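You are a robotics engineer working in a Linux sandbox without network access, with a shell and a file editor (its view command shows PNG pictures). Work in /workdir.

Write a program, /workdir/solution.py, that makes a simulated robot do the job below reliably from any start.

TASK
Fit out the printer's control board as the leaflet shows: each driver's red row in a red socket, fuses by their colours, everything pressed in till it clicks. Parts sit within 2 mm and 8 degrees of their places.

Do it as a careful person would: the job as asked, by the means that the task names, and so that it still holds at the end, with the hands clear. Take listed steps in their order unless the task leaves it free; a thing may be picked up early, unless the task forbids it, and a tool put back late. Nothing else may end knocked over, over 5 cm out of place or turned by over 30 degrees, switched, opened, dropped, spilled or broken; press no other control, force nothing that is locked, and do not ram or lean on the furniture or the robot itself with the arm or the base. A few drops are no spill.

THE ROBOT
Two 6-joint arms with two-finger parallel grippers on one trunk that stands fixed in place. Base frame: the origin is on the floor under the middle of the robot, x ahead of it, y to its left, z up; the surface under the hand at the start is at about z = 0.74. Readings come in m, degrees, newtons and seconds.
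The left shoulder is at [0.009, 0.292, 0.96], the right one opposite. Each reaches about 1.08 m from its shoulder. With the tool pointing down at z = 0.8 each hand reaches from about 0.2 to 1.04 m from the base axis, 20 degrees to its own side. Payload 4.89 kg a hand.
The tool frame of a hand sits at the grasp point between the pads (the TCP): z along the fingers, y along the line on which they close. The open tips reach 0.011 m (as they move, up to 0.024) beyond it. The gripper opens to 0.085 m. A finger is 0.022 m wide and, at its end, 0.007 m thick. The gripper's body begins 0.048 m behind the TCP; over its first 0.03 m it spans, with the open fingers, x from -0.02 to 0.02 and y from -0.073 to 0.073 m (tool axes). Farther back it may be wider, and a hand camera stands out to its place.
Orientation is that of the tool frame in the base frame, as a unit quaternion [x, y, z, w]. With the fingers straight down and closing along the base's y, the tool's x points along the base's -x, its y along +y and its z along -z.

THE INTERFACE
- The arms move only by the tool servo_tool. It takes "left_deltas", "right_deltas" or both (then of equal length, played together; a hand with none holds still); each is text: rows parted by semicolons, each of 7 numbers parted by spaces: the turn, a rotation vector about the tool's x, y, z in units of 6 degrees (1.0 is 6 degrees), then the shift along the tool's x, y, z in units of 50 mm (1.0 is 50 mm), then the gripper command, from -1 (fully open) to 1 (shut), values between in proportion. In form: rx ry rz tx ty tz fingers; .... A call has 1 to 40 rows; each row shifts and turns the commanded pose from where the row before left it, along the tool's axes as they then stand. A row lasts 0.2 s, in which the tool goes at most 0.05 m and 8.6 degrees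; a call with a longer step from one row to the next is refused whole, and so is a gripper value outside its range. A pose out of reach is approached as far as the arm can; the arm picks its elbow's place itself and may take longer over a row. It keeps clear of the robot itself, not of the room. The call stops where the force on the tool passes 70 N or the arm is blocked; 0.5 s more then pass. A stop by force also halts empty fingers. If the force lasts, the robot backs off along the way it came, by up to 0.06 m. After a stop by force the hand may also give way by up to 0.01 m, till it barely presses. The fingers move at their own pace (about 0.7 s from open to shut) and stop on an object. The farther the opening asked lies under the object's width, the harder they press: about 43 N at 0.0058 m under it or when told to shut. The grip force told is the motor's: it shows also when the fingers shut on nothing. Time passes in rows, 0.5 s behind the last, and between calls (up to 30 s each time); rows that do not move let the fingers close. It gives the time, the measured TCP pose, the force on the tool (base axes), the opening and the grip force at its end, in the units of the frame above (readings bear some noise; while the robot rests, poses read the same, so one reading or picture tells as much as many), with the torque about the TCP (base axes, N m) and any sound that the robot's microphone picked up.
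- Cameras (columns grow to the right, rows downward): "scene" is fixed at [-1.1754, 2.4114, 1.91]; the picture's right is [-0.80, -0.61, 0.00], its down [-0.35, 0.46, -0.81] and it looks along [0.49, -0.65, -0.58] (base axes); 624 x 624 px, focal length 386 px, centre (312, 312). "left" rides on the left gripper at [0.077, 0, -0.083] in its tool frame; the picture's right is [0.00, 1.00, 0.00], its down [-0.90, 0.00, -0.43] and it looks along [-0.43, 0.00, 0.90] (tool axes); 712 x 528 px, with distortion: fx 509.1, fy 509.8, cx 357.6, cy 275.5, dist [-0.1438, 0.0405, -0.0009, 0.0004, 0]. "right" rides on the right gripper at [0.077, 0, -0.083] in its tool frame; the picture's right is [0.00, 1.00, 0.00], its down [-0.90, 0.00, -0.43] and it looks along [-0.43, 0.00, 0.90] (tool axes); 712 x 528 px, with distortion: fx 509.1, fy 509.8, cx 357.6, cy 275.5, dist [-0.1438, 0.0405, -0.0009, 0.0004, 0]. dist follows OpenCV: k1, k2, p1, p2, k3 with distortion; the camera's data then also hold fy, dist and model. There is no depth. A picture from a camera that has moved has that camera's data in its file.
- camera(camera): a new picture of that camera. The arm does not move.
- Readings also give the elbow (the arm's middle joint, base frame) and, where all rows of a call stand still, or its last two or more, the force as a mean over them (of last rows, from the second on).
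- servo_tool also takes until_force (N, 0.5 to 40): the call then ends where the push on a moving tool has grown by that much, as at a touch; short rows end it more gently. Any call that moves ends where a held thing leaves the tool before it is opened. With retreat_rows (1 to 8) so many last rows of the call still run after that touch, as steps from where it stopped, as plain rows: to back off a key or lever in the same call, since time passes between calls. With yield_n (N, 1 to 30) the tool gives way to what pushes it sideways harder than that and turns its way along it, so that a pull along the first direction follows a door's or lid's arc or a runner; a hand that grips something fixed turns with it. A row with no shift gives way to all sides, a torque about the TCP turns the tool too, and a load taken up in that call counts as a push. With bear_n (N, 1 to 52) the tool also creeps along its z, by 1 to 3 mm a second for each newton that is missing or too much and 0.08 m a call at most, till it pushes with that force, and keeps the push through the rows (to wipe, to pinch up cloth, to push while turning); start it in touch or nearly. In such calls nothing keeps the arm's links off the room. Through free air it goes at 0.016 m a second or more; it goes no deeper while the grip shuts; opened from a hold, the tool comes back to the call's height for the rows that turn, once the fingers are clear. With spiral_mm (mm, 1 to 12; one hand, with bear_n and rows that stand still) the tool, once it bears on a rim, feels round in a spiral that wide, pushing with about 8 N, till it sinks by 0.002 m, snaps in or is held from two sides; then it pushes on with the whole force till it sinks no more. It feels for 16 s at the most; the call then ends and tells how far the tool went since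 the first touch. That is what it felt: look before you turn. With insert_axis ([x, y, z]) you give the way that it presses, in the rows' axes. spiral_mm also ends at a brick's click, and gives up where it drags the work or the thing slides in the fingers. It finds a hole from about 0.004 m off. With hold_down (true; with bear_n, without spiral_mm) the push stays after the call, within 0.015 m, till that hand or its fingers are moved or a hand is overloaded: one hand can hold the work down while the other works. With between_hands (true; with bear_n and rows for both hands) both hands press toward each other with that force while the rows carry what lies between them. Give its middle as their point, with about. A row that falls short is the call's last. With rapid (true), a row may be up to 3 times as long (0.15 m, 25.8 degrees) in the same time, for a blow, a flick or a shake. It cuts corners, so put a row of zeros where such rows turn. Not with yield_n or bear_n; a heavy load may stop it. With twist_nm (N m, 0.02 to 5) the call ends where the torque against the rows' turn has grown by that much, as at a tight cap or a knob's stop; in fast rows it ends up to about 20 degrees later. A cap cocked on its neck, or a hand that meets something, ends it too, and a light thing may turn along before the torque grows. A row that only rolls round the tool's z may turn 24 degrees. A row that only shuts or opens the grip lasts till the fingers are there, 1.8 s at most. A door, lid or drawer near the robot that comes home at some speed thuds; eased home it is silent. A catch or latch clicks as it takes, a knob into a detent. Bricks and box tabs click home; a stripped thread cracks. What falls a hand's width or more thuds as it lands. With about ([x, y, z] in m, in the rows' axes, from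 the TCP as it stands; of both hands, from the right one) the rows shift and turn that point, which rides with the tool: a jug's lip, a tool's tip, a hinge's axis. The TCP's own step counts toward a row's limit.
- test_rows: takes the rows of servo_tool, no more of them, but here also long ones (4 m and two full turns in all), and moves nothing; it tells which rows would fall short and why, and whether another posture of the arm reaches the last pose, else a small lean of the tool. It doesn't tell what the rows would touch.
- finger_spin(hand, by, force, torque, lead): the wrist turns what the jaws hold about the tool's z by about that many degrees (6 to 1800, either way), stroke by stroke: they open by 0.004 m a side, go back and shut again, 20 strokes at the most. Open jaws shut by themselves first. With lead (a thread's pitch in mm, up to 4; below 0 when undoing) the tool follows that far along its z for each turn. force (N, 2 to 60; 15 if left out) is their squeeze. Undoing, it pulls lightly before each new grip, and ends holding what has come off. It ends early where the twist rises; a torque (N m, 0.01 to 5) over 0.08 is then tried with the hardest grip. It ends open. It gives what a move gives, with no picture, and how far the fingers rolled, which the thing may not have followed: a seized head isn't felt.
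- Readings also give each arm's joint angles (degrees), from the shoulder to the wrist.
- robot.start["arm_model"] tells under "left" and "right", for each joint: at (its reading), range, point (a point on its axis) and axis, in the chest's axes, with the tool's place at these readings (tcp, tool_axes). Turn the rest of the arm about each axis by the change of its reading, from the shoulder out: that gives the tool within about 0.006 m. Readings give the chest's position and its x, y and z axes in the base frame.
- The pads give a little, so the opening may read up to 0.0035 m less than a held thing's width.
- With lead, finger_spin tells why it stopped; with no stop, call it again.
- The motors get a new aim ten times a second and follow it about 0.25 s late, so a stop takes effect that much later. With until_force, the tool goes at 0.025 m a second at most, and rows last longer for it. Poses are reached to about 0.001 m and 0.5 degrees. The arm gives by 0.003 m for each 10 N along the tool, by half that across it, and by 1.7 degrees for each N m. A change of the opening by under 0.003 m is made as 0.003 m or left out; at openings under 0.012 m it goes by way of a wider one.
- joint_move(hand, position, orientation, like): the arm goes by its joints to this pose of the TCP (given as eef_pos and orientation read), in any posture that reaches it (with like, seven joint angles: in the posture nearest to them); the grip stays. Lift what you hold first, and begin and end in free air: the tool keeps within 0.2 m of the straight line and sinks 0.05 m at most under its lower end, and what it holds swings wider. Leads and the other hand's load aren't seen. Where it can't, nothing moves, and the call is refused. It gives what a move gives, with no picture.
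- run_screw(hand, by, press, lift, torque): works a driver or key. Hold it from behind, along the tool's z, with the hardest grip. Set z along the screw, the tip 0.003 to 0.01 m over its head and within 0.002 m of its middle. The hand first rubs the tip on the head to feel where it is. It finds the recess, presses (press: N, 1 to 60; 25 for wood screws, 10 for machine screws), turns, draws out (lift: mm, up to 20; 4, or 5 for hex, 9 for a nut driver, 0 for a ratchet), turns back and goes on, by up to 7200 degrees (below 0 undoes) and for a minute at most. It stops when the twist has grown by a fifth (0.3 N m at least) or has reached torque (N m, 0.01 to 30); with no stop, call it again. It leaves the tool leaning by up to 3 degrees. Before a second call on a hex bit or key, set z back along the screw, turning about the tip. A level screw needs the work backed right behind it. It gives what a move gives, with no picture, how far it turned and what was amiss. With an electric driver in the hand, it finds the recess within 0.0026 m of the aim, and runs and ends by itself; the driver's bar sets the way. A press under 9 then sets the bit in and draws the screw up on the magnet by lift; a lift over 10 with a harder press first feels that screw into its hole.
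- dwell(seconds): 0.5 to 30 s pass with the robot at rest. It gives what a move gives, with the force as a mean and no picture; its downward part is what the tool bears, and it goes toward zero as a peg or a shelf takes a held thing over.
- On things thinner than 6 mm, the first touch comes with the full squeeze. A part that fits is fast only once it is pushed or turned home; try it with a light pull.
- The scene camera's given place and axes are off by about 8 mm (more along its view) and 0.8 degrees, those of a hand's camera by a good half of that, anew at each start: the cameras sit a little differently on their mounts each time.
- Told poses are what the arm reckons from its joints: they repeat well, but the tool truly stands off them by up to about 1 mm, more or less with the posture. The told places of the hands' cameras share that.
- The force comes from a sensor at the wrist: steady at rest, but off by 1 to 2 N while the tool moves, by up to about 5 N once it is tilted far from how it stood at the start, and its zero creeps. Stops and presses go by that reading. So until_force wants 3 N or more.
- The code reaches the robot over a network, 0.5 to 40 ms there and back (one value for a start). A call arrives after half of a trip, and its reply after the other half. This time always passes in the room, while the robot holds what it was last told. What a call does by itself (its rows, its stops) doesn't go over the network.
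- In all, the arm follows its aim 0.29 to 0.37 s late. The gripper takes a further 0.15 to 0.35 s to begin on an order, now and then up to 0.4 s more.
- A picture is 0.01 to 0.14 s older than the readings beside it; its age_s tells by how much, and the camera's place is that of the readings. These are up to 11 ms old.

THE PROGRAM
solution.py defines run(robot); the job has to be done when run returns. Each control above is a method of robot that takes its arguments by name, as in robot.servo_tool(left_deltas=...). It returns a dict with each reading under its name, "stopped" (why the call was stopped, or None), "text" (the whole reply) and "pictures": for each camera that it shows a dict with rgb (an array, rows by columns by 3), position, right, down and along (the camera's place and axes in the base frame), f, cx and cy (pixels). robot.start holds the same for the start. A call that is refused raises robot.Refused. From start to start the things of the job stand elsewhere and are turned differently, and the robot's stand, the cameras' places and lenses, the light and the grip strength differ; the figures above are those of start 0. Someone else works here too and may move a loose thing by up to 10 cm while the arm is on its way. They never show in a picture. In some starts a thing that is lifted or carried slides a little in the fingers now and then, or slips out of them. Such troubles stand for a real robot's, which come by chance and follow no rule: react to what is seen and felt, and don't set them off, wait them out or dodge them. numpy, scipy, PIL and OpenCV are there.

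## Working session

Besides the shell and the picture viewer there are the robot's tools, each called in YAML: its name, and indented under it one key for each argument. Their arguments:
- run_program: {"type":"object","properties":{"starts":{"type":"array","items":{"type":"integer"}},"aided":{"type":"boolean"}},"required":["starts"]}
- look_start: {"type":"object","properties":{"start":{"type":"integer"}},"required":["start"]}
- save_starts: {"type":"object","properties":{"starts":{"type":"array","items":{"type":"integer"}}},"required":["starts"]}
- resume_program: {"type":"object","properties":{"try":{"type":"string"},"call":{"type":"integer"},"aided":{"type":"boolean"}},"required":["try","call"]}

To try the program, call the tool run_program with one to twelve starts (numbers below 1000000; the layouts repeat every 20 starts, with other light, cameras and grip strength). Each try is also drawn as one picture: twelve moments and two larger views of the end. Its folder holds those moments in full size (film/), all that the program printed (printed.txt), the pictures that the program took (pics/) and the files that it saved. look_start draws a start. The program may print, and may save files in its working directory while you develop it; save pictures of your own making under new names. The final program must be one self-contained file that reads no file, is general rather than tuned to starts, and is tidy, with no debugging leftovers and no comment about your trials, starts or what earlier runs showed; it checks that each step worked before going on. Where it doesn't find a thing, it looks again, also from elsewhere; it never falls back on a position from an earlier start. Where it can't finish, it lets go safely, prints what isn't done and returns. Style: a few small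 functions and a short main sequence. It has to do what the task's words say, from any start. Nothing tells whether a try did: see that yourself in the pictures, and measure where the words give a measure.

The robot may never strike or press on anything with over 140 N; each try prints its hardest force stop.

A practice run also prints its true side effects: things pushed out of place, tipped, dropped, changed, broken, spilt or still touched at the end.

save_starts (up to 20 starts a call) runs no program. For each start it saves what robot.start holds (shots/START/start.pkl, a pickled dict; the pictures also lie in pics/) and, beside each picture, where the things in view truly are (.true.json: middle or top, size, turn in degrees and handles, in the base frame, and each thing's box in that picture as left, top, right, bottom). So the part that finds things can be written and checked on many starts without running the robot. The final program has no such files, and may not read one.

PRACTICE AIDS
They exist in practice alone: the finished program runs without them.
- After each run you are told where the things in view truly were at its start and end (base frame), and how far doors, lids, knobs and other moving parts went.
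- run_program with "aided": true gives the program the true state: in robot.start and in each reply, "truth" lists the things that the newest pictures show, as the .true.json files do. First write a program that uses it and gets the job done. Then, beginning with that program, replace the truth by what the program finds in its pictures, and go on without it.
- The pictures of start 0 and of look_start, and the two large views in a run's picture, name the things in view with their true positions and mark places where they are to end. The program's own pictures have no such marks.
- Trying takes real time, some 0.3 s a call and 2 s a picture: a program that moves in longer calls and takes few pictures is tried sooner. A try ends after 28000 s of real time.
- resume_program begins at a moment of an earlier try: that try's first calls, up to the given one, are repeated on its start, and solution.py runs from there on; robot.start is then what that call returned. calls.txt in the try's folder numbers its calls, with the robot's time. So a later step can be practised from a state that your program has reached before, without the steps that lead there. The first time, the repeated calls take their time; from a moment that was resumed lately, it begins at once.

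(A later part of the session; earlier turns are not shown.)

run_program:
  starts: [35,36,37,38,39]
  aided: true

```text
start 35: the program ran to its end; ended at 221 s after 117 calls; force stops 0; side effects: none; picture: runs/023_start35/film.png
truly, at the start (base frame, m): control unit middle [0.833, -0.243, 0.786], turned -111.0 degrees; stepper driver middle [0.637, -0.165, 0.747], turned -45.0 degrees; stepper driver middle [0.72, -0.051, 0.747], turned -138.0 degrees; stepper driver middle [0.69, -0.132, 0.747], turned -45.0 degrees; stepper driver middle [0.81, -0.101, 0.747], turned -116.0 degrees; stepper driver middle [0.963, -0.055, 0.747], turned 164.0 degrees; red fuse middle [0.904, -0.447, 0.742], turned 83.0 degrees; blue fuse middle [0.797, -0.401, 0.745], turned 23.0 degrees; yellow fuse middle [0.767, -0.468, 0.742], turned -113.0 degrees; relay middle [0.643, -0.486, 0.748], turned 151.0 degrees; terminal plug middle [0.968, -0.25, 0.746], turned -121.0 degrees; terminal plug middle [0.952, -0.383, 0.746], turned 138.0 degrees; fan mount middle [0.696, -0.3, 0.747], turned -93.0 degrees; fuse rack middle [0.825, -0.398, 0.745], turned -89.0 degrees; red tape gun middle [0.816, 0.109, 0.769], turned 10.0 degrees
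truly, at the end (base frame, m): control unit middle [0.833, -0.243, 0.786], turned -111.0 degrees; stepper driver middle [0.637, -0.165, 0.747], turned -45.0 degrees; stepper driver middle [0.72, -0.051, 0.747], turned -138.0 degrees; stepper driver middle [0.69, -0.132, 0.747], turned -45.0 degrees; stepper driver middle [0.81, -0.101, 0.747], turned -116.0 degrees; stepper driver middle [0.963, -0.055, 0.747], turned 164.0 degrees; red fuse middle [0.904, -0.447, 0.742], turned 83.0 degrees; blue fuse middle [0.797, -0.401, 0.745], turned 23.0 degrees; yellow fuse middle [0.767, -0.468, 0.742], turned -113.0 degrees; relay middle [0.643, -0.486, 0.748], turned 151.0 degrees; terminal plug middle [0.968, -0.25, 0.746], turned -121.0 degrees; terminal plug middle [0.952, -0.383, 0.746], turned 138.0 degrees; fan mount middle [0.696, -0.3, 0.747], turned -93.0 degrees; red tape gun middle [0.816, 0.109, 0.769], turned 10.0 degrees; fuse rack middle [0.825, -0.398, 0.745], turned -89.0 degrees; shipping carton left bottom flap middle [0.7, 0.525, 0.748], turned to 0.0 degrees (shut 90.0, open 0.0)
truly, parts that move: shipping carton left bottom flap turns from 90 (shut) to 0 (open) degrees: 0 at the start, 0 to 0 on the way, 0 at the end; shipping carton right bottom flap turns from 90 (shut) to 0 (open) degrees: -0 at the start, -0 to -0 on the way, -0 at the end; shipping carton right wall turns from 90 (shut) to 0 (open) degrees: 2 at the start, 2 to 2 on the way, 2 at the end; shipping carton back wall turns from 90 (shut) to 0 (open) degrees: 178 at the start, 178 to 178 on the way, 178 at the end; shipping carton back bottom flap turns from 90 (shut) to 0 (open) degrees: 0 at the start, 0 to 0 on the way, 0 at the end; shipping carton right top flap turns from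 90 (shut) to 0 (open) degrees: -0 at the start, -0 to -0 on the way, -0 at the end; shipping carton back top flap turns from 90 (shut) to 0 (open) degrees: 0 at the start, 0 to 0 on the way, 0 at the end
[117] cpu 53.124

start 36: the program ran to its end; ended at 210 s after 115 calls; force stops 0; side effects: none; picture: runs/023_start36/film.png
truly, at the start (base frame, m): control unit middle [0.829, -0.26, 0.786], turned -167.0 degrees; stepper driver middle [0.687, -0.096, 0.747], turned -36.0 degrees; stepper driver middle [0.823, -0.047, 0.747], turned 62.0 degrees; stepper driver middle [0.855, -0.103, 0.747], turned 9.0 degrees; stepper driver middle [0.758, -0.024, 0.747], turned -49.0 degrees; stepper driver middle [0.911, -0.153, 0.747], turned 28.0 degrees; red fuse middle [0.979, -0.516, 0.742], turned -29.0 degrees; blue fuse middle [0.769, -0.357, 0.742], turned 60.0 degrees; yellow fuse middle [0.81, -0.492, 0.742], turned 53.0 degrees; relay middle [0.93, -0.411, 0.748], turned 170.0 degrees; terminal plug middle [0.646, -0.482, 0.746], turned -68.0 degrees; terminal plug middle [0.856, -0.5, 0.746], turned -122.0 degrees; fan mount middle [0.646, -0.256, 0.747], turned 110.0 degrees; fuse rack middle [0.802, -0.42, 0.745], turned -90.0 degrees; red tape gun middle [0.816, 0.109, 0.769], turned 10.0 degrees; shipping carton right bottom flap middle [0.7, 0.315, 0.744], turned to -0.0 degrees (shut 90.0, open 0.0)
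truly, at the end (base frame, m): control unit middle [0.829, -0.26, 0.786], turned -167.0 degrees; stepper driver middle [0.687, -0.096, 0.747], turned -36.0 degrees; stepper driver middle [0.823, -0.047, 0.747], turned 62.0 degrees; stepper driver middle [0.855, -0.103, 0.747], turned 9.0 degrees; stepper driver middle [0.758, -0.024, 0.747], turned -49.0 degrees; stepper driver middle [0.911, -0.153, 0.747], turned 28.0 degrees; red fuse middle [0.979, -0.516, 0.742], turned -29.0 degrees; blue fuse middle [0.769, -0.357, 0.742], turned 60.0 degrees; yellow fuse middle [0.81, -0.492, 0.742], turned 53.0 degrees; relay middle [0.93, -0.411, 0.748], turned 170.0 degrees; terminal plug middle [0.646, -0.482, 0.746], turned -68.0 degrees; terminal plug middle [0.856, -0.5, 0.746], turned -122.0 degrees; fan mount middle [0.646, -0.256, 0.747], turned 110.0 degrees; control board leaflet middle [1.106, -0.283, 0.873], turned -90.0 degrees; fuse rack middle [0.802, -0.42, 0.745], turned -90.0 degrees; red tape gun middle [0.816, 0.109, 0.769], turned 10.0 degrees
truly, parts that move: shipping carton right bottom flap turns from 90 (shut) to 0 (open) degrees: -0 at the start, -0 to -0 on the way, -0 at the end; shipping carton left bottom flap turns from 90 (shut) to 0 (open) degrees: 0 at the start, 0 to 0 on the way, 0 at the end; shipping carton right wall turns from 90 (shut) to 0 (open) degrees: 2 at the start, 2 to 2 on the way, 2 at the end; shipping carton back top flap turns from 90 (shut) to 0 (open) degrees: 0 at the start, 0 to 0 on the way, 0 at the end; shipping carton back wall turns from 90 (shut) to 0 (open) degrees: 178 at the start, 178 to 178 on the way, 178 at the end; shipping carton right top flap turns from 90 (shut) to 0 (open) degrees: -0 at the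 start, -0 to -0 on the way, -0 at the end; shipping carton back bottom flap turns from 90 (shut) to 0 (open) degrees: 0 at the start, 0 to 0 on the way, 0 at the end
[115] cpu 47.952

start 37: the program ran to its end; ended at 210 s after 114 calls; force stops 0; side effects: none; picture: runs/023_start37/film.png
truly, at the start (base frame, m): control unit middle [0.806, -0.123, 0.786], turned -98.0 degrees; stepper driver middle [0.763, 0.066, 0.747], turned -39.0 degrees; stepper driver middle [0.656, 0.002, 0.747], turned 142.0 degrees; stepper driver middle [0.769, 0.02, 0.747], turned -5.0 degrees; stepper driver middle [0.905, 0.089, 0.747], turned 79.0 degrees; stepper driver middle [0.916, -0.041, 0.747], turned 45.0 degrees; red fuse middle [0.914, -0.261, 0.742], turned -29.0 degrees; blue fuse middle [0.661, -0.322, 0.742], turned 67.0 degrees; yellow fuse middle [0.746, -0.374, 0.742], turned 51.0 degrees; relay middle [0.914, -0.184, 0.748], turned 70.0 degrees; terminal plug middle [0.625, -0.139, 0.746], turned -88.0 degrees; terminal plug middle [0.973, -0.45, 0.746], turned -2.0 degrees; fan mount middle [0.676, -0.15, 0.747], turned -89.0 degrees; fuse rack middle [0.802, -0.32, 0.745], turned -90.0 degrees
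truly, at the end (base frame, m): control unit middle [0.806, -0.123, 0.786], turned -98.0 degrees; stepper driver middle [0.763, 0.066, 0.747], turned -39.0 degrees; stepper driver middle [0.656, 0.002, 0.747], turned 142.0 degrees; stepper driver middle [0.769, 0.02, 0.747], turned -5.0 degrees; stepper driver middle [0.905, 0.089, 0.747], turned 79.0 degrees; stepper driver middle [0.916, -0.041, 0.747], turned 45.0 degrees; red fuse middle [0.914, -0.261, 0.742], turned -29.0 degrees; blue fuse middle [0.661, -0.322, 0.742], turned 67.0 degrees; yellow fuse middle [0.746, -0.374, 0.742], turned 51.0 degrees; relay middle [0.914, -0.184, 0.748], turned 70.0 degrees; terminal plug middle [0.625, -0.139, 0.746], turned -88.0 degrees; terminal plug middle [0.973, -0.45, 0.746], turned -2.0 degrees; fan mount middle [0.676, -0.15, 0.747], turned -89.0 degrees; red tape gun middle [0.816, 0.209, 0.769], turned 10.0 degrees; shipping carton right wall middle [0.782, 0.415, 0.744], turned to 2.0 degrees (shut 90.0, open 0.0); shipping carton back wall middle [0.782, 0.445, 0.751], turned to 178.0 degrees (shut 90.0, open 0.0)
truly, parts that move: shipping carton right bottom flap turns from 90 (shut) to 0 (open) degrees: -0 at the start, -0 to -0 on the way, -0 at the end; shipping carton back bottom flap turns from 90 (shut) to 0 (open) degrees: 0 at the start, 0 to 0 on the way, 0 at the end; shipping carton right top flap turns from 90 (shut) to 0 (open) degrees: -0 at the start, -0 to -0 on the way, -0 at the end; shipping carton right wall turns from 90 (shut) to 0 (open) degrees: 2 at the start, 2 to 2 on the way, 2 at the end; shipping carton back wall turns from 90 (shut) to 0 (open) degrees: 178 at the start, 178 to 178 on the way, 178 at the end
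[114] cpu 47.017

start 38: the program ran to its end; ended at 257 s after 115 calls; force stops 0; side effects: none; picture: runs/023_start38/film.png
truly, at the start (base frame, m): control unit middle [0.787, -0.265, 0.786], turned -85.0 degrees; stepper driver middle [0.661, -0.095, 0.747], turned 131.0 degrees; stepper driver middle [0.678, -0.016, 0.747], turned -154.0 degrees; stepper driver middle [0.805, -0.113, 0.751], turned -109.0 degrees; stepper driver middle [0.793, -0.026, 0.747], turned 81.0 degrees; stepper driver middle [0.728, -0.111, 0.747], turned 121.0 degrees; blue fuse middle [0.767, -0.451, 0.745], turned 58.0 degrees; yellow fuse middle [0.858, -0.475, 0.745], turned -106.0 degrees; relay middle [0.93, -0.377, 0.748], turned -154.0 degrees; terminal plug middle [0.921, -0.197, 0.746], turned 73.0 degrees; terminal plug middle [0.689, -0.461, 0.746], turned -12.0 degrees; fan mount middle [0.657, -0.301, 0.747], turned -80.0 degrees; fuse rack middle [0.848, -0.455, 0.745], turned -79.0 degrees; red tape gun middle [0.816, 0.109, 0.769], turned 10.0 degrees; shipping carton right bottom flap middle [0.7, 0.315, 0.744], turned to -0.0 degrees (shut 90.0, open 0.0); shipping carton back bottom flap middle [0.696, 0.345, 0.751], turned to 0.0 degrees (shut 90.0, open 0.0)
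truly, at the end (base frame, m): control unit middle [0.787, -0.265, 0.786], turned -85.0 degrees; stepper driver middle [0.661, -0.095, 0.747], turned 131.0 degrees; stepper driver middle [0.678, -0.016, 0.747], turned -154.0 degrees; stepper driver middle [0.805, -0.113, 0.751], turned -109.0 degrees; stepper driver middle [0.793, -0.026, 0.747], turned 81.0 degrees; stepper driver middle [0.728, -0.111, 0.747], turned 121.0 degrees; red fuse middle [0.929, -0.248, 0.742], turned 117.0 degrees; blue fuse middle [0.767, -0.451, 0.745], turned 58.0 degrees; yellow fuse middle [0.858, -0.475, 0.745], turned -106.0 degrees; relay middle [0.93, -0.377, 0.748], turned -154.0 degrees; terminal plug middle [0.921, -0.197, 0.746], turned 73.0 degrees; terminal plug middle [0.689, -0.461, 0.746], turned -12.0 degrees; fan mount middle [0.657, -0.301, 0.747], turned -80.0 degrees; red tape gun middle [0.816, 0.109, 0.769], turned 10.0 degrees; shipping carton right wall middle [0.782, 0.315, 0.744], turned to 2.0 degrees (shut 90.0, open 0.0); shipping carton right bottom flap middle [0.7, 0.315, 0.744], turned to -0.0 degrees (shut 90.0, open 0.0)
truly, parts that move: shipping carton right bottom flap turns from 90 (shut) to 0 (open) degrees: -0 at the start, -0 to -0 on the way, -0 at the end; shipping carton back bottom flap turns from 90 (shut) to 0 (open) degrees: 0 at the start, 0 to 0 on the way, 0 at the end; shipping carton left bottom flap turns from 90 (shut) to 0 (open) degrees: 0 at the start, 0 to 0 on the way, 0 at the end; shipping carton right wall turns from 90 (shut) to 0 (open) degrees: 2 at the start, 2 to 2 on the way, 2 at the end; shipping carton back top flap turns from 90 (shut) to 0 (open) degrees: 0 at the start, 0 to 0 on the way, 0 at the end; shipping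 carton right top flap turns from 90 (shut) to 0 (open) degrees: -0 at the start, -0 to -0 on the way, -0 at the end
[96] fan mount [ 657.72 -299.58  748.59] tilt 1.5 xz 0.01 yz -0.03 yaw -80.0 low 0.1 it is not where it was
[115] cpu 46.796

start 39: the program ran to its end; ended at 208 s after 114 calls; force stops 0; side effects: none; picture: runs/023_start39/film.png
truly, at the start (base frame, m): control unit middle [0.824, -0.257, 0.786], turned -86.0 degrees; stepper driver middle [0.692, -0.131, 0.747], turned 74.0 degrees; stepper driver middle [0.685, -0.036, 0.747], turned 28.0 degrees; stepper driver middle [0.739, -0.115, 0.747], turned 111.0 degrees; stepper driver middle [0.938, -0.086, 0.747], turned -93.0 degrees; stepper driver middle [0.779, -0.075, 0.751], turned 73.0 degrees; red fuse middle [0.928, -0.352, 0.742], turned -170.0 degrees; blue fuse middle [0.83, -0.531, 0.742], turned 25.0 degrees; yellow fuse middle [0.845, -0.438, 0.745], turned -142.0 degrees; relay middle [0.708, -0.529, 0.748], turned -71.0 degrees; terminal plug middle [0.873, -0.577, 0.746], turned 16.0 degrees; terminal plug middle [0.93, -0.173, 0.746], turned -111.0 degrees; fan mount middle [0.683, -0.297, 0.747], turned 77.0 degrees; fuse rack middle [0.815, -0.446, 0.745], turned -91.0 degrees; red tape gun middle [0.816, 0.109, 0.769], turned 10.0 degrees; shipping carton right bottom flap middle [0.7, 0.315, 0.744], turned to -0.0 degrees (shut 90.0, open 0.0)
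truly, at the end (base frame, m): control unit middle [0.824, -0.257, 0.786], turned -86.0 degrees; stepper driver middle [0.692, -0.131, 0.747], turned 74.0 degrees; stepper driver middle [0.685, -0.036, 0.747], turned 28.0 degrees; stepper driver middle [0.739, -0.115, 0.747], turned 111.0 degrees; stepper driver middle [0.938, -0.086, 0.747], turned -93.0 degrees; stepper driver middle [0.779, -0.075, 0.751], turned 73.0 degrees; red fuse middle [0.928, -0.352, 0.742], turned -170.0 degrees; blue fuse middle [0.83, -0.531, 0.742], turned 25.0 degrees; yellow fuse middle [0.845, -0.438, 0.745], turned -142.0 degrees; terminal plug middle [0.873, -0.577, 0.746], turned 16.0 degrees; terminal plug middle [0.93, -0.173, 0.746], turned -111.0 degrees; fan mount middle [0.683, -0.297, 0.747], turned 77.0 degrees; red tape gun middle [0.816, 0.109, 0.769], turned 10.0 degrees; control board leaflet middle [1.107, -0.305, 0.873], turned -85.0 degrees; shipping carton right wall middle [0.782, 0.315, 0.744], turned to 2.0 degrees (shut 90.0, open 0.0); shipping carton back top flap middle [0.868, 0.345, 0.751], turned to 0.0 degrees (shut 90.0, open 0.0)
truly, parts that move: shipping carton right bottom flap turns from 90 (shut) to 0 (open) degrees: -0 at the start, -0 to -0 on the way, -0 at the end; shipping carton left bottom flap turns from 90 (shut) to 0 (open) degrees: 0 at the start, 0 to 0 on the way, 0 at the end; shipping carton right wall turns from 90 (shut) to 0 (open) degrees: 2 at the start, 2 to 2 on the way, 2 at the end; shipping carton back bottom flap turns from 90 (shut) to 0 (open) degrees: 0 at the start, 0 to 0 on the way, 0 at the end; shipping carton back wall turns from 90 (shut) to 0 (open) degrees: 178 at the start, 178 to 178 on the way, 178 at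 the end; shipping carton back top flap turns from 90 (shut) to 0 (open) degrees: 0 at the start, 0 to 0 on the way, 0 at the end; shipping carton right top flap turns from 90 (shut) to 0 (open) degrees: -0 at the start, -0 to -0 on the way, -0 at the end
[114] cpu 47.557
```

```bash
cd /workdir
for d in runs/022* runs/023*; do echo "$d $(grep -c '] part' $d/notes.txt) $(grep calibrated $d/notes.txt | cut -c1-140)"; done
```

```text
runs/022_start21 12 [25] calibrated [ 904.37 -174.22  786.34] 96.04 [0.51 0.28 0.62] [ 1.71 -0.48 -1.17] [0.54 0.5  0.61 0.62]
runs/022_start23 13 [23] calibrated [ 836.4  -155.76  786.35] -81.802 [ 0.54  0.66 -0.07] [-0.97 -1.98  0.91] [0.64 0.6  0.67 0.66]
runs/022_start24 12 [29] calibrated [ 844.41 -187.85  786.34] -104.039 [-0.57 -0.15 -0.66] [-0.01 -0.88 -4.79] [0.64 0.59 0.52 0.62]
runs/022_start26 13 [25] calibrated [ 832.66 -160.06  786.33] -89.311 [ 0.21  0.12 -0.73] [-0.54  0.69 -7.43] [0.66 0.63 0.51 0.61]
runs/022_start28 12 [28] calibrated [ 845.25 -159.18  786.33] -89.819 [-0.35 -0.17  0.08] [-2.5  2.7  7.5] [0.62 0.55 0.57 0.5 ]
runs/022_start30 12 [26] calibrated [ 884.74 -173.32  786.35] 10.022 [-0.16  0.61 -0.16] [-3.36 -2.51  1.09] [0.57 0.67 0.63 0.66]
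runs/022_start31 12 [23] calibrated [ 844.41 -185.59  786.36] -94.249 [-0.54 -0.02 -0.19] [-3.25  2.09  0.51] [0.61 0.56 0.54 0.56]
runs/022_start32 12 [26] calibrated [ 867.19 -185.35  786.33] 175.04 [-0.28 -0.12 -0.04] [-2.79 -1.06 -6.13] [0.57 0.54 0.54 0.48]
runs/022_start33 13 [23] calibrated [ 837.08 -189.97  786.35] -96.56 [0.15 0.08 0.18] [ 3.23 -1.54  2.31] [0.66 0.63 0.6  0.59]
runs/022_start34 12 [23] calibrated [716.63 554.46 786.34] -41.833 [0.12 0.24 0.23] [ 3.45 -0.15  2.72] [0.62 0.55 0.63 0.62]
runs/023_start35 12 [26] calibrated [ 833.41 -243.26  786.34] -110.774 [-0.21  0.14 -0.26] [ 1.14 -2.04 -2.43] [0.62 0.6  0.55 0.39]
runs/023_start36 12 [25] calibrated [ 829.29 -260.95  786.34] -167.404 [ 0.15 -0.31  0.22] [-0.79  4.51 -0.99] [0.68 0.58 0.52 0.57]
runs/023_start37 12 [23] calibrated [ 805.32 -122.11  786.34] -97.974 [-0.13 -0.23  0.17] [ 5.27 -2.51 -9.12] [0.68 0.63 0.39 0.49]
runs/023_start38 11 [22] calibrated [ 787.59 -264.45  786.33] -85.164 [-0.24 -0.2   0.21] [-1.67 -1.76 -3.63] [0.63 0.65 0.57 0.59]
runs/023_start39 12 [23] calibrated [ 823.3  -257.04  786.35] -86.072 [-0.21  0.15  0.36] [ 1.24  0.13 -6.63] [0.61 0.64 0.5  0.54]
```

```bash
cd /workdir; ls; ls dev src runs | head -100; wc -l src/*
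```

```text
bak
dev
notes.txt
pics
runs
shots
solution.py
src
start0
v
dev:
afterbear.py
ba.py
ba2.py
base.py
c1.py
c2.py
c3.py
c4.py
c5.py
c6.py
c7.py
cal18.pkl
calls.py
dims.py
drops.py
e1.py
e2.py
e3.py
e4.py
e5.py
e6.py
e7.py
fake.py
flip.py
inhand.py
lib.py
m1.py
mk.sh
mkx.sh
pairs.py
plantest.py
recal.py
scenes.py
sub.py
trace.py
truth.py
view.py
x1.py

runs:
002_start0
003_start0
004_start18
005_start5
006_start18
007_start0
008_start0
009_start0
009_start5
010_start0
010_start5
011_start0
012_start0
013_start0
014_start0
015_start0
016_start0
017_start0
018_start0
019_start2
019_start7
020_start2
020_start5
020_start7
020_start9
021_start5
022_start21
022_start23
022_start24
022_start26
022_start28
022_start30
022_start31
022_start32
022_start33
022_start34
023_start35
023_start36
023_start37
023_start38
023_start39

src:
00_head.py
10_geom.py
20_models.py
30_vision.py
35_table.py
40_arm.py
50_bench.py
60_plan.py
70_act.py
90_main.py
   26 src/00_head.py
  148 src/10_geom.py
  140 src/20_models.py
  274 src/30_vision.py
  122 src/35_table.py
  123 src/40_arm.py
  151 src/50_bench.py
  136 src/60_plan.py
  211 src/70_act.py
   53 src/90_main.py
 1384 total
```

```bash
cd /workdir; cat src/00_head.py src/10_geom.py src/20_models.py
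```

```text
"""Fit out the printer's control board: drivers, fuses, relay, terminal plugs, fan mount.

One arm does the work. Its camera is calibrated on the board, and every thing is found by fitting a
box model to pictures. Lying parts go by way of a free spot near the table's edge, where the hand
has room to tilt and take them by their top end. Poses are 4x4 matrices, in metres, in the base frame.
"""
from copy import copy
from dataclasses import dataclass, replace
from functools import cache, cached_property, lru_cache
from itertools import product

import cv2
import numpy as np
from scipy.optimize import least_squares
from scipy.spatial.transform import Rotation

MM = 0.001
X, Y, Z = np.eye(3)
TABLE_Z = 0.74
LOW_Z, SAFE_Z = TABLE_Z + 0.04, TABLE_Z + 0.108


class Trouble(Exception):
    """A step that did not work out."""


# ---------------------------------------------------------------- geometry

def unit(v):
    return np.asarray(v, float) / np.linalg.norm(v, axis=-1, keepdims=True)


def turn(axis, degrees):
    return Rotation.from_rotvec(unit(axis) * np.radians(degrees)).as_matrix()


def heading(degrees):
    return np.array([np.cos(np.radians(degrees)), np.sin(np.radians(degrees)), 0.0])


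def bearing(v):
    return np.degrees(np.arctan2(v[1], v[0]))


def angle(a, b):
    return np.degrees(np.arccos(np.clip(unit(a) @ unit(b), -1, 1)))


def axes(z, x):
    """The rotation with this z axis whose x axis is nearest to x."""
    z = unit(z)
    x = unit(x - z * (x @ z))
    return np.c_[x, np.cross(z, x), z]


def pose(position=(0, 0, 0), rotation=np.eye(3)):
    T = np.eye(4)
    T[:3, :3], T[:3, 3] = rotation, position
    return T


def inverse(T):
    return pose(-T[:3, :3].T @ T[:3, 3], T[:3, :3].T)


def apply(T, points):
    return points @ T[:3, :3].T + T[:3, 3]


def shifted(T, shift):
    return pose(T[:3, 3] + shift, T[:3, :3])


def nudged(T, step, pivot):
    """T turned by the rotation vector step[:3] about the pivot and shifted by step[3:]."""
    R = Rotation.from_rotvec(step[:3]).as_matrix()
    return pose(pivot + step[3:] - R @ pivot, R) @ T


def step_to(A, B, pivot):
    """The step that nudges B to A."""
    change = A @ inverse(B)
    return np.r_[Rotation.from_matrix(change[:3, :3]).as_rotvec(), apply(change, pivot) - pivot]


def distance(A, B):
    return np.linalg.norm(A[:3, 3] - B[:3, 3])


def swivel(A, B):
    """The angle between the orientations of two poses."""
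    return np.degrees(np.arccos(np.clip((np.sum(A[:3, :3] * B[:3, :3]) - 1) / 2, -1, 1)))


def span(middle, size):
    return middle - size / 2, middle + size / 2


class Shape:
    """Boxes (material, x range, y range, z range in mm) in a thing's own frame."""

    def __init__(self, boxes):
        self.boxes = list(boxes)
        self.material = np.array([list(MATERIALS).index(box[0]) for box in self.boxes])
        ranges = np.sort([box[1:] for box in self.boxes], axis=2) * MM
        self.low, self.high = ranges[..., 0], ranges[..., 1]
        self.corners = np.array([corner for box in ranges for corner in product(*box)])
        self.middle = (self.low.min(0) + self.high.max(0)) / 2
        self.size = self.high.max(0) - self.low.min(0)
        self.radius = np.linalg.norm(self.corners - self.middle, axis=1).max()
        self.area = self.size.prod() / self.size.min() / MM ** 2

    @cached_property
    def outline(self):
        """Points along all box edges, and their directions."""
        points, directions = [], []
        for (low, high), axis in product(zip(self.low, self.high), range(3)):
            count = int((high[axis] - low[axis]) / max(self.radius / 50, 0.7 * MM))
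            steps = list(zip(low, high))
            steps[axis] = np.linspace(low[axis], high[axis], count + 2)[1:-1]
            points += product(*steps)
            directions += [np.eye(3)[axis]] * 4 * count
        return np.array(points), np.array(directions)


@dataclass(eq=False)
class Thing:
    """A shape at a pose."""
    shape: Shape
    pose: np.ndarray

    def at(self, T):
        return Thing(self.shape, T)

    @property
    def middle(self):
        return apply(self.pose, self.shape.middle)

    @property
    def corners(self):
        return apply(self.pose, self.shape.corners)

    def cast(self, origin, rays):
        """Distance, material (0 for a miss) and face axis of each ray's first hit."""
        shape, towards = self.shape, self.middle - origin
        hits = np.zeros((3, len(rays)))
        hits[0] = np.inf
        close = towards @ towards - (rays @ towards) ** 2 < shape.radius ** 2
        start = apply(inverse(self.pose), origin)
        slope = (1 / (rays[close] @ self.pose[:3, :3] + 1e-12)).T.astype(np.float32)[:, None]
        a, b = ((side - start).T.astype(np.float32)[..., None] * slope for side in (shape.low, shape.high))
        entries = np.minimum(a, b)
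        near, far = entries.max(0), np.maximum(a, b).min(0)
        near[(near > far) | (far < 0)] = np.inf
        box, ray = near.argmin(0), np.arange(near.shape[1])
        hits[:, close] = near[box, ray], shape.material[box] * np.isfinite(near[box, ray]), entries[:, box, ray].argmax(0)
        return hits

    @cached_property
    def points(self):
        return np.r_[self.corners, apply(self.pose, self.shape.outline[0])]

    def clearance(self, points, most):
        """The distance to the nearest of the points, or most if that is less."""
        shape, local = self.shape, apply(inverse(self.pose), points)
        local = local[(np.abs(local - shape.middle) < shape.size / 2 + most).all(1), None]
        return np.linalg.norm(np.maximum(np.maximum(shape.low - local, local - shape.high), 0), axis=2).min(initial=most)

    def room(self, others, most):
        """The distance to the nearest of the other things, or most if that is less."""
        near = [other for other in others if self.clearance(other.middle[None], other.shape.radius + most) < other.shape.radius + most]
        return min((a.clearance(b.points, most) for other in near for a, b in ((self, other), (other, self))), default=most)


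# ---------------------------------------------------------------- the things

# Each material's colour relative to the table top, and how readily its pixels show each tint.
TINTS = ("pale", "dark", "red", "orange", "yellow", "green", "blue")
MATERIALS = {
    "table": ((1.0, 1.0, 1.0), {"pale": 1}),
    "steel": ((1.0, 1.0, 1.0), {"pale": 1}),
    "white": ((1.2, 1.2, 1.2), {"pale": 1}),
    "grey": ((0.6, 0.6, 0.6), {"pale": 1, "dark": 0.3}),
    "black": ((0.25, 0.25, 0.25), {"dark": 1}),
    "red": ((1.0, 0.2, 0.2), {"red": 1}),
    "orange": ((1.2, 0.65, 0.15), {"orange": 1}),
    "yellow": ((1.2, 1.05, 0.2), {"yellow": 1}),
    "gold": ((1.0, 0.8, 0.35), {"yellow": 0.5, "orange": 0.5, "pale": 0.5, "dark": 0.1}),
    "pins": ((1.0, 0.9, 0.65), {"yellow": 0.5, "orange": 0.5, "pale": 0.8, "dark": 0.1, "red": 0.1}),
    "green": ((0.3, 0.8, 0.35), {"green": 1}),
    "pcb": ((0.2, 0.35, 0.25), {"green": 0.6, "dark": 0.2, "pale": 0.7}),
    "blue": ((0.2, 0.4, 0.9), {"blue": 1, "dark": 0.1}),
}
COLOURS = np.array([colour for colour, _ in MATERIALS.values()])
LOG_ODDS = np.log([[shown.get(tint, 0.04) for tint in TINTS] for _, shown in MATERIALS.values()])


class Part(Shape):
    """A part, upright as it sits on the board.

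    It is first spotted as a patch of its colour. rests are the turns (axis, degrees) in which it can lie. handles are the ways to hold it: the axis
    along which the jaws close, the height and the width there, and how low the fingertips may go if
    it is to be put in that way, all in mm. A keyed part fits only one way round.
    """

    def __init__(self, name, colour, keyed, boxes, rests, handles):
        super().__init__(boxes)
        self.name, self.keyed, self.handles = name, keyed, handles
        self.tint = next(iter(MATERIALS[colour][1]))
        self.patch = max(np.sort(np.ptp(box[1:], axis=1))[1:].prod() for box in boxes if box[0] == colour)
        turns = [turn(*rest) for rest in rests]
        self.rests = [pose([*-(R @ self.middle)[:2], -(self.corners @ R[2]).min()], R) for R in turns]


DRIVER = Part(
    "driver", "blue", True,
    [("white", span(0, 15.2), span(0, 20.3), (2.45, 4.05)), ("blue", span(0, 10), span(0, 14), (4.05, 17))]
    + [box for colour, x in (("red", -6.35), ("black", 6.35))
       for box in ((colour, span(x, 2.5), span(0, 20.3), (0, 2.45)), (colour, span(x, 2.5), span(0, 20.3), (4.05, 5)),
                   ("pins", span(x, 0.7), span(0, 18.8), (-6, 0)))],
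    [(Y, 102), (Y, -102), (Y, 0), (X, 104), (X, -104), (X, 180)],
    [(Y, 10, 14, 5.7), (X, 10, 10, 5.7), (Y, 2.4, 20.3, None), (X, 2.4, 15.2, None), (Z, 5.5, 23, None)])
FUSES = [Part(
    f"{colour} fuse", colour, False,
    [(colour, span(0, 4.8), span(0, 18.6), (0, 10.5)), (colour, span(0, 5.5), span(0, 19), (10.5, 12.6))]
    + [("steel", span(0, 0.7), span(y, 5.2), (-6.5, 0)) for y in (-4.65, 4.65)],
    [(Y, 88), (X, 90), (X, 180)],
    [(Y, 7, 19, 1.5), (X, 7, 5.5, 1.5), (Y, 7, 19, None), (Z, 3, 19.1, None)])
    for colour in ("red", "blue", "yellow")]
RELAY = Part(
    "relay", "black", False,
    [("black", span(0, 22), span(0, 15.5), (0, 24))]
    + [("gold", span(x, 0.8), span(0, 9.8), (-7.9, 0)) for x in (-4.55, 4.55)],
    [(X, 90), (Y, 90), (X, 180)],
    [(X, 14, 22, 2), (Y, 14, 15.6, 2), (X, 12, 22, None), (Y, 12, 15.6, None), (Z, 8, 32, None)])
PLUG = Part(
    "plug", "green", True,
    [("green", span(0, 20.4), span(0, 11.2), (8, 22)), ("green", span(0, 19), (-2, 4.5), (0, 8))]
    + [box for x in (-7.62, -2.54, 2.54, 7.62) for box in (("steel", span(x, 3.3), span(0.45, 3.3), (21.7, 22.1)),
                                                           ("black", span(x, 3.2), (-5.65, -4.6), (11, 15.5)))],
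    [(X, 90), (X, -90), (X, 0), (Y, 90), (Y, -90), (X, 180)],
    [(Y, 18.5, 11.2, 14.6), (X, 14, 20.4, None), (Y, 14, 11.2, None), (Z, 11, 22, None)])
FAN_MOUNT = Part(
    "fan mount", "black", False,
    [("orange", span(0, 147.2), span(0, 43.8), (0, 4.8)), ("black", span(0, 39.5), span(0, 39.5), (4.8, 14.6))]
    + [box for x in (-80, 80) for box in (("orange", span(x, 16.8), span(0, 4), (0, 7.7)),
                                          ("orange", span(x, 4), span(0, 16.8), (0, 7.7)))],
    [(X, 0)],
    [(Y, 9, 40, 5.8), (X, 9, 40, 5.8)])
PARTS = [FAN_MOUNT, PLUG, DRIVER, *FUSES, RELAY]

# The board's frame is in the middle of its top face: x along the row of drivers, y towards that row.
BOARD_HEIGHT = 53.7 * MM
DRIVER_X, FUSE_X, PLUG_X = (-56, -28, 0, 28, 56), (-74, -48, -22), (42, 72)
BOARD = Shape(
    [("steel", span(0, 200), span(0, 110), (-53.7, -5)),
     ("pcb", span(0, 180), span(0, 96), (-1.6, 0)),
     ("white", span(12, 18.2), span(-27, 18.2), (0, 8))]
    + [box for x in DRIVER_X for box in (("red", span(x - 6.35, 4.8), span(20, 23.2), (0, 8.5)),
                                         ("black", (x - 3.95, x + 8.75), span(20, 23.2), (0, 8.5)))]
    + [box for fuse, x in zip(FUSES, FUSE_X) for box in (("black", span(x, 6.4), span(-25, 22), (0, 9)),
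                                                         (fuse.tint, span(x, 16), span(-42.25, 7.6), (-1, 0.02)))]
    + [box for x in PLUG_X for box in (("green", span(x, 23.8), span(-30.5, 11.8), (0, 9)),
                                       ("green", span(x, 23.8), (-26, -24.6), (9, 15)))]
    + [box for x in (-80, 80) for box in (("steel", span(x, 8), span(20, 8), (0, 33)),
                                          ("steel", span(x, 4.5), span(20, 4.5), (33, 39)))])
RACK_Y = (-58, 0, 58)
RACK = Shape([("steel", span(0, 43.6), span(0, 167.6), (0, 2.5))]
             + [("grey", span(0, 9.5), span(y, 26), (2.5, 11)) for y in RACK_Y])


@dataclass(frozen=True)
class Seat:
    """Where a part belongs on the board and how deep it goes in, in mm.

    A socket that grips right behind its mouth has a rim: the shift that sets the part on it instead.
    """
    part: Part
    place: tuple
    depth: float
    rim: tuple = None


# In the leaflet's order.
SEATS = ([Seat(DRIVER, (x, 20, 8.5), 6) for x in DRIVER_X]
         + [Seat(fuse, (x, -25, 9), 6.5, (0, 4.6, 0)) for fuse, x in zip(FUSES, FUSE_X)]
         + [Seat(RELAY, (12, -27, 8), 7.9, (3.3, 0, 0))]
         + [Seat(PLUG, (x, -32.15, 1), 8, (0, -4.2, 0)) for x in PLUG_X]
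         + [Seat(FAN_MOUNT, (0, 20, 33), 6)])


def fingertip(gap):
    """How far the fingertips reach beyond the TCP: they swing on links as the jaws close."""
    return np.sqrt(0.05715 ** 2 - (gap / 2 - 0.0051) ** 2) - 0.0328


@cache
def hand_shape(half):
    """The gripper and its camera in the tool's frame, with the jaws half mm from the middle."""
    tip = fingertip(2 * half * MM) / MM
    fingers = [("black", span(0, width), (side * half, side * (half + thickness)), (tip - back, tip - front))
               for side in (-1, 1)
               for width, thickness, front, back in ((22, 7.5, 0, 20), (22, 13, 20, 38), (27, 27, 36, 50), (39, 36, 50, 75))]
    return Shape(fingers + [("black", span(0, 44), span(0, 2 * max(54, half + 36)), (-90, -48)),
                            ("black", span(0, 82), span(0, 84), (-200, -88)),
                            ("black", (-58, -27), span(0, 50), (-115, -71)),
                            ("black", (61, 101), span(0, 50), (-114, -73)),
                            ("black", (37, 101), span(0, 50), (-130, -110))])


def hand_at(tool, gap):
    return Thing(hand_shape(round(gap / MM * 2) / 4), tool)
```

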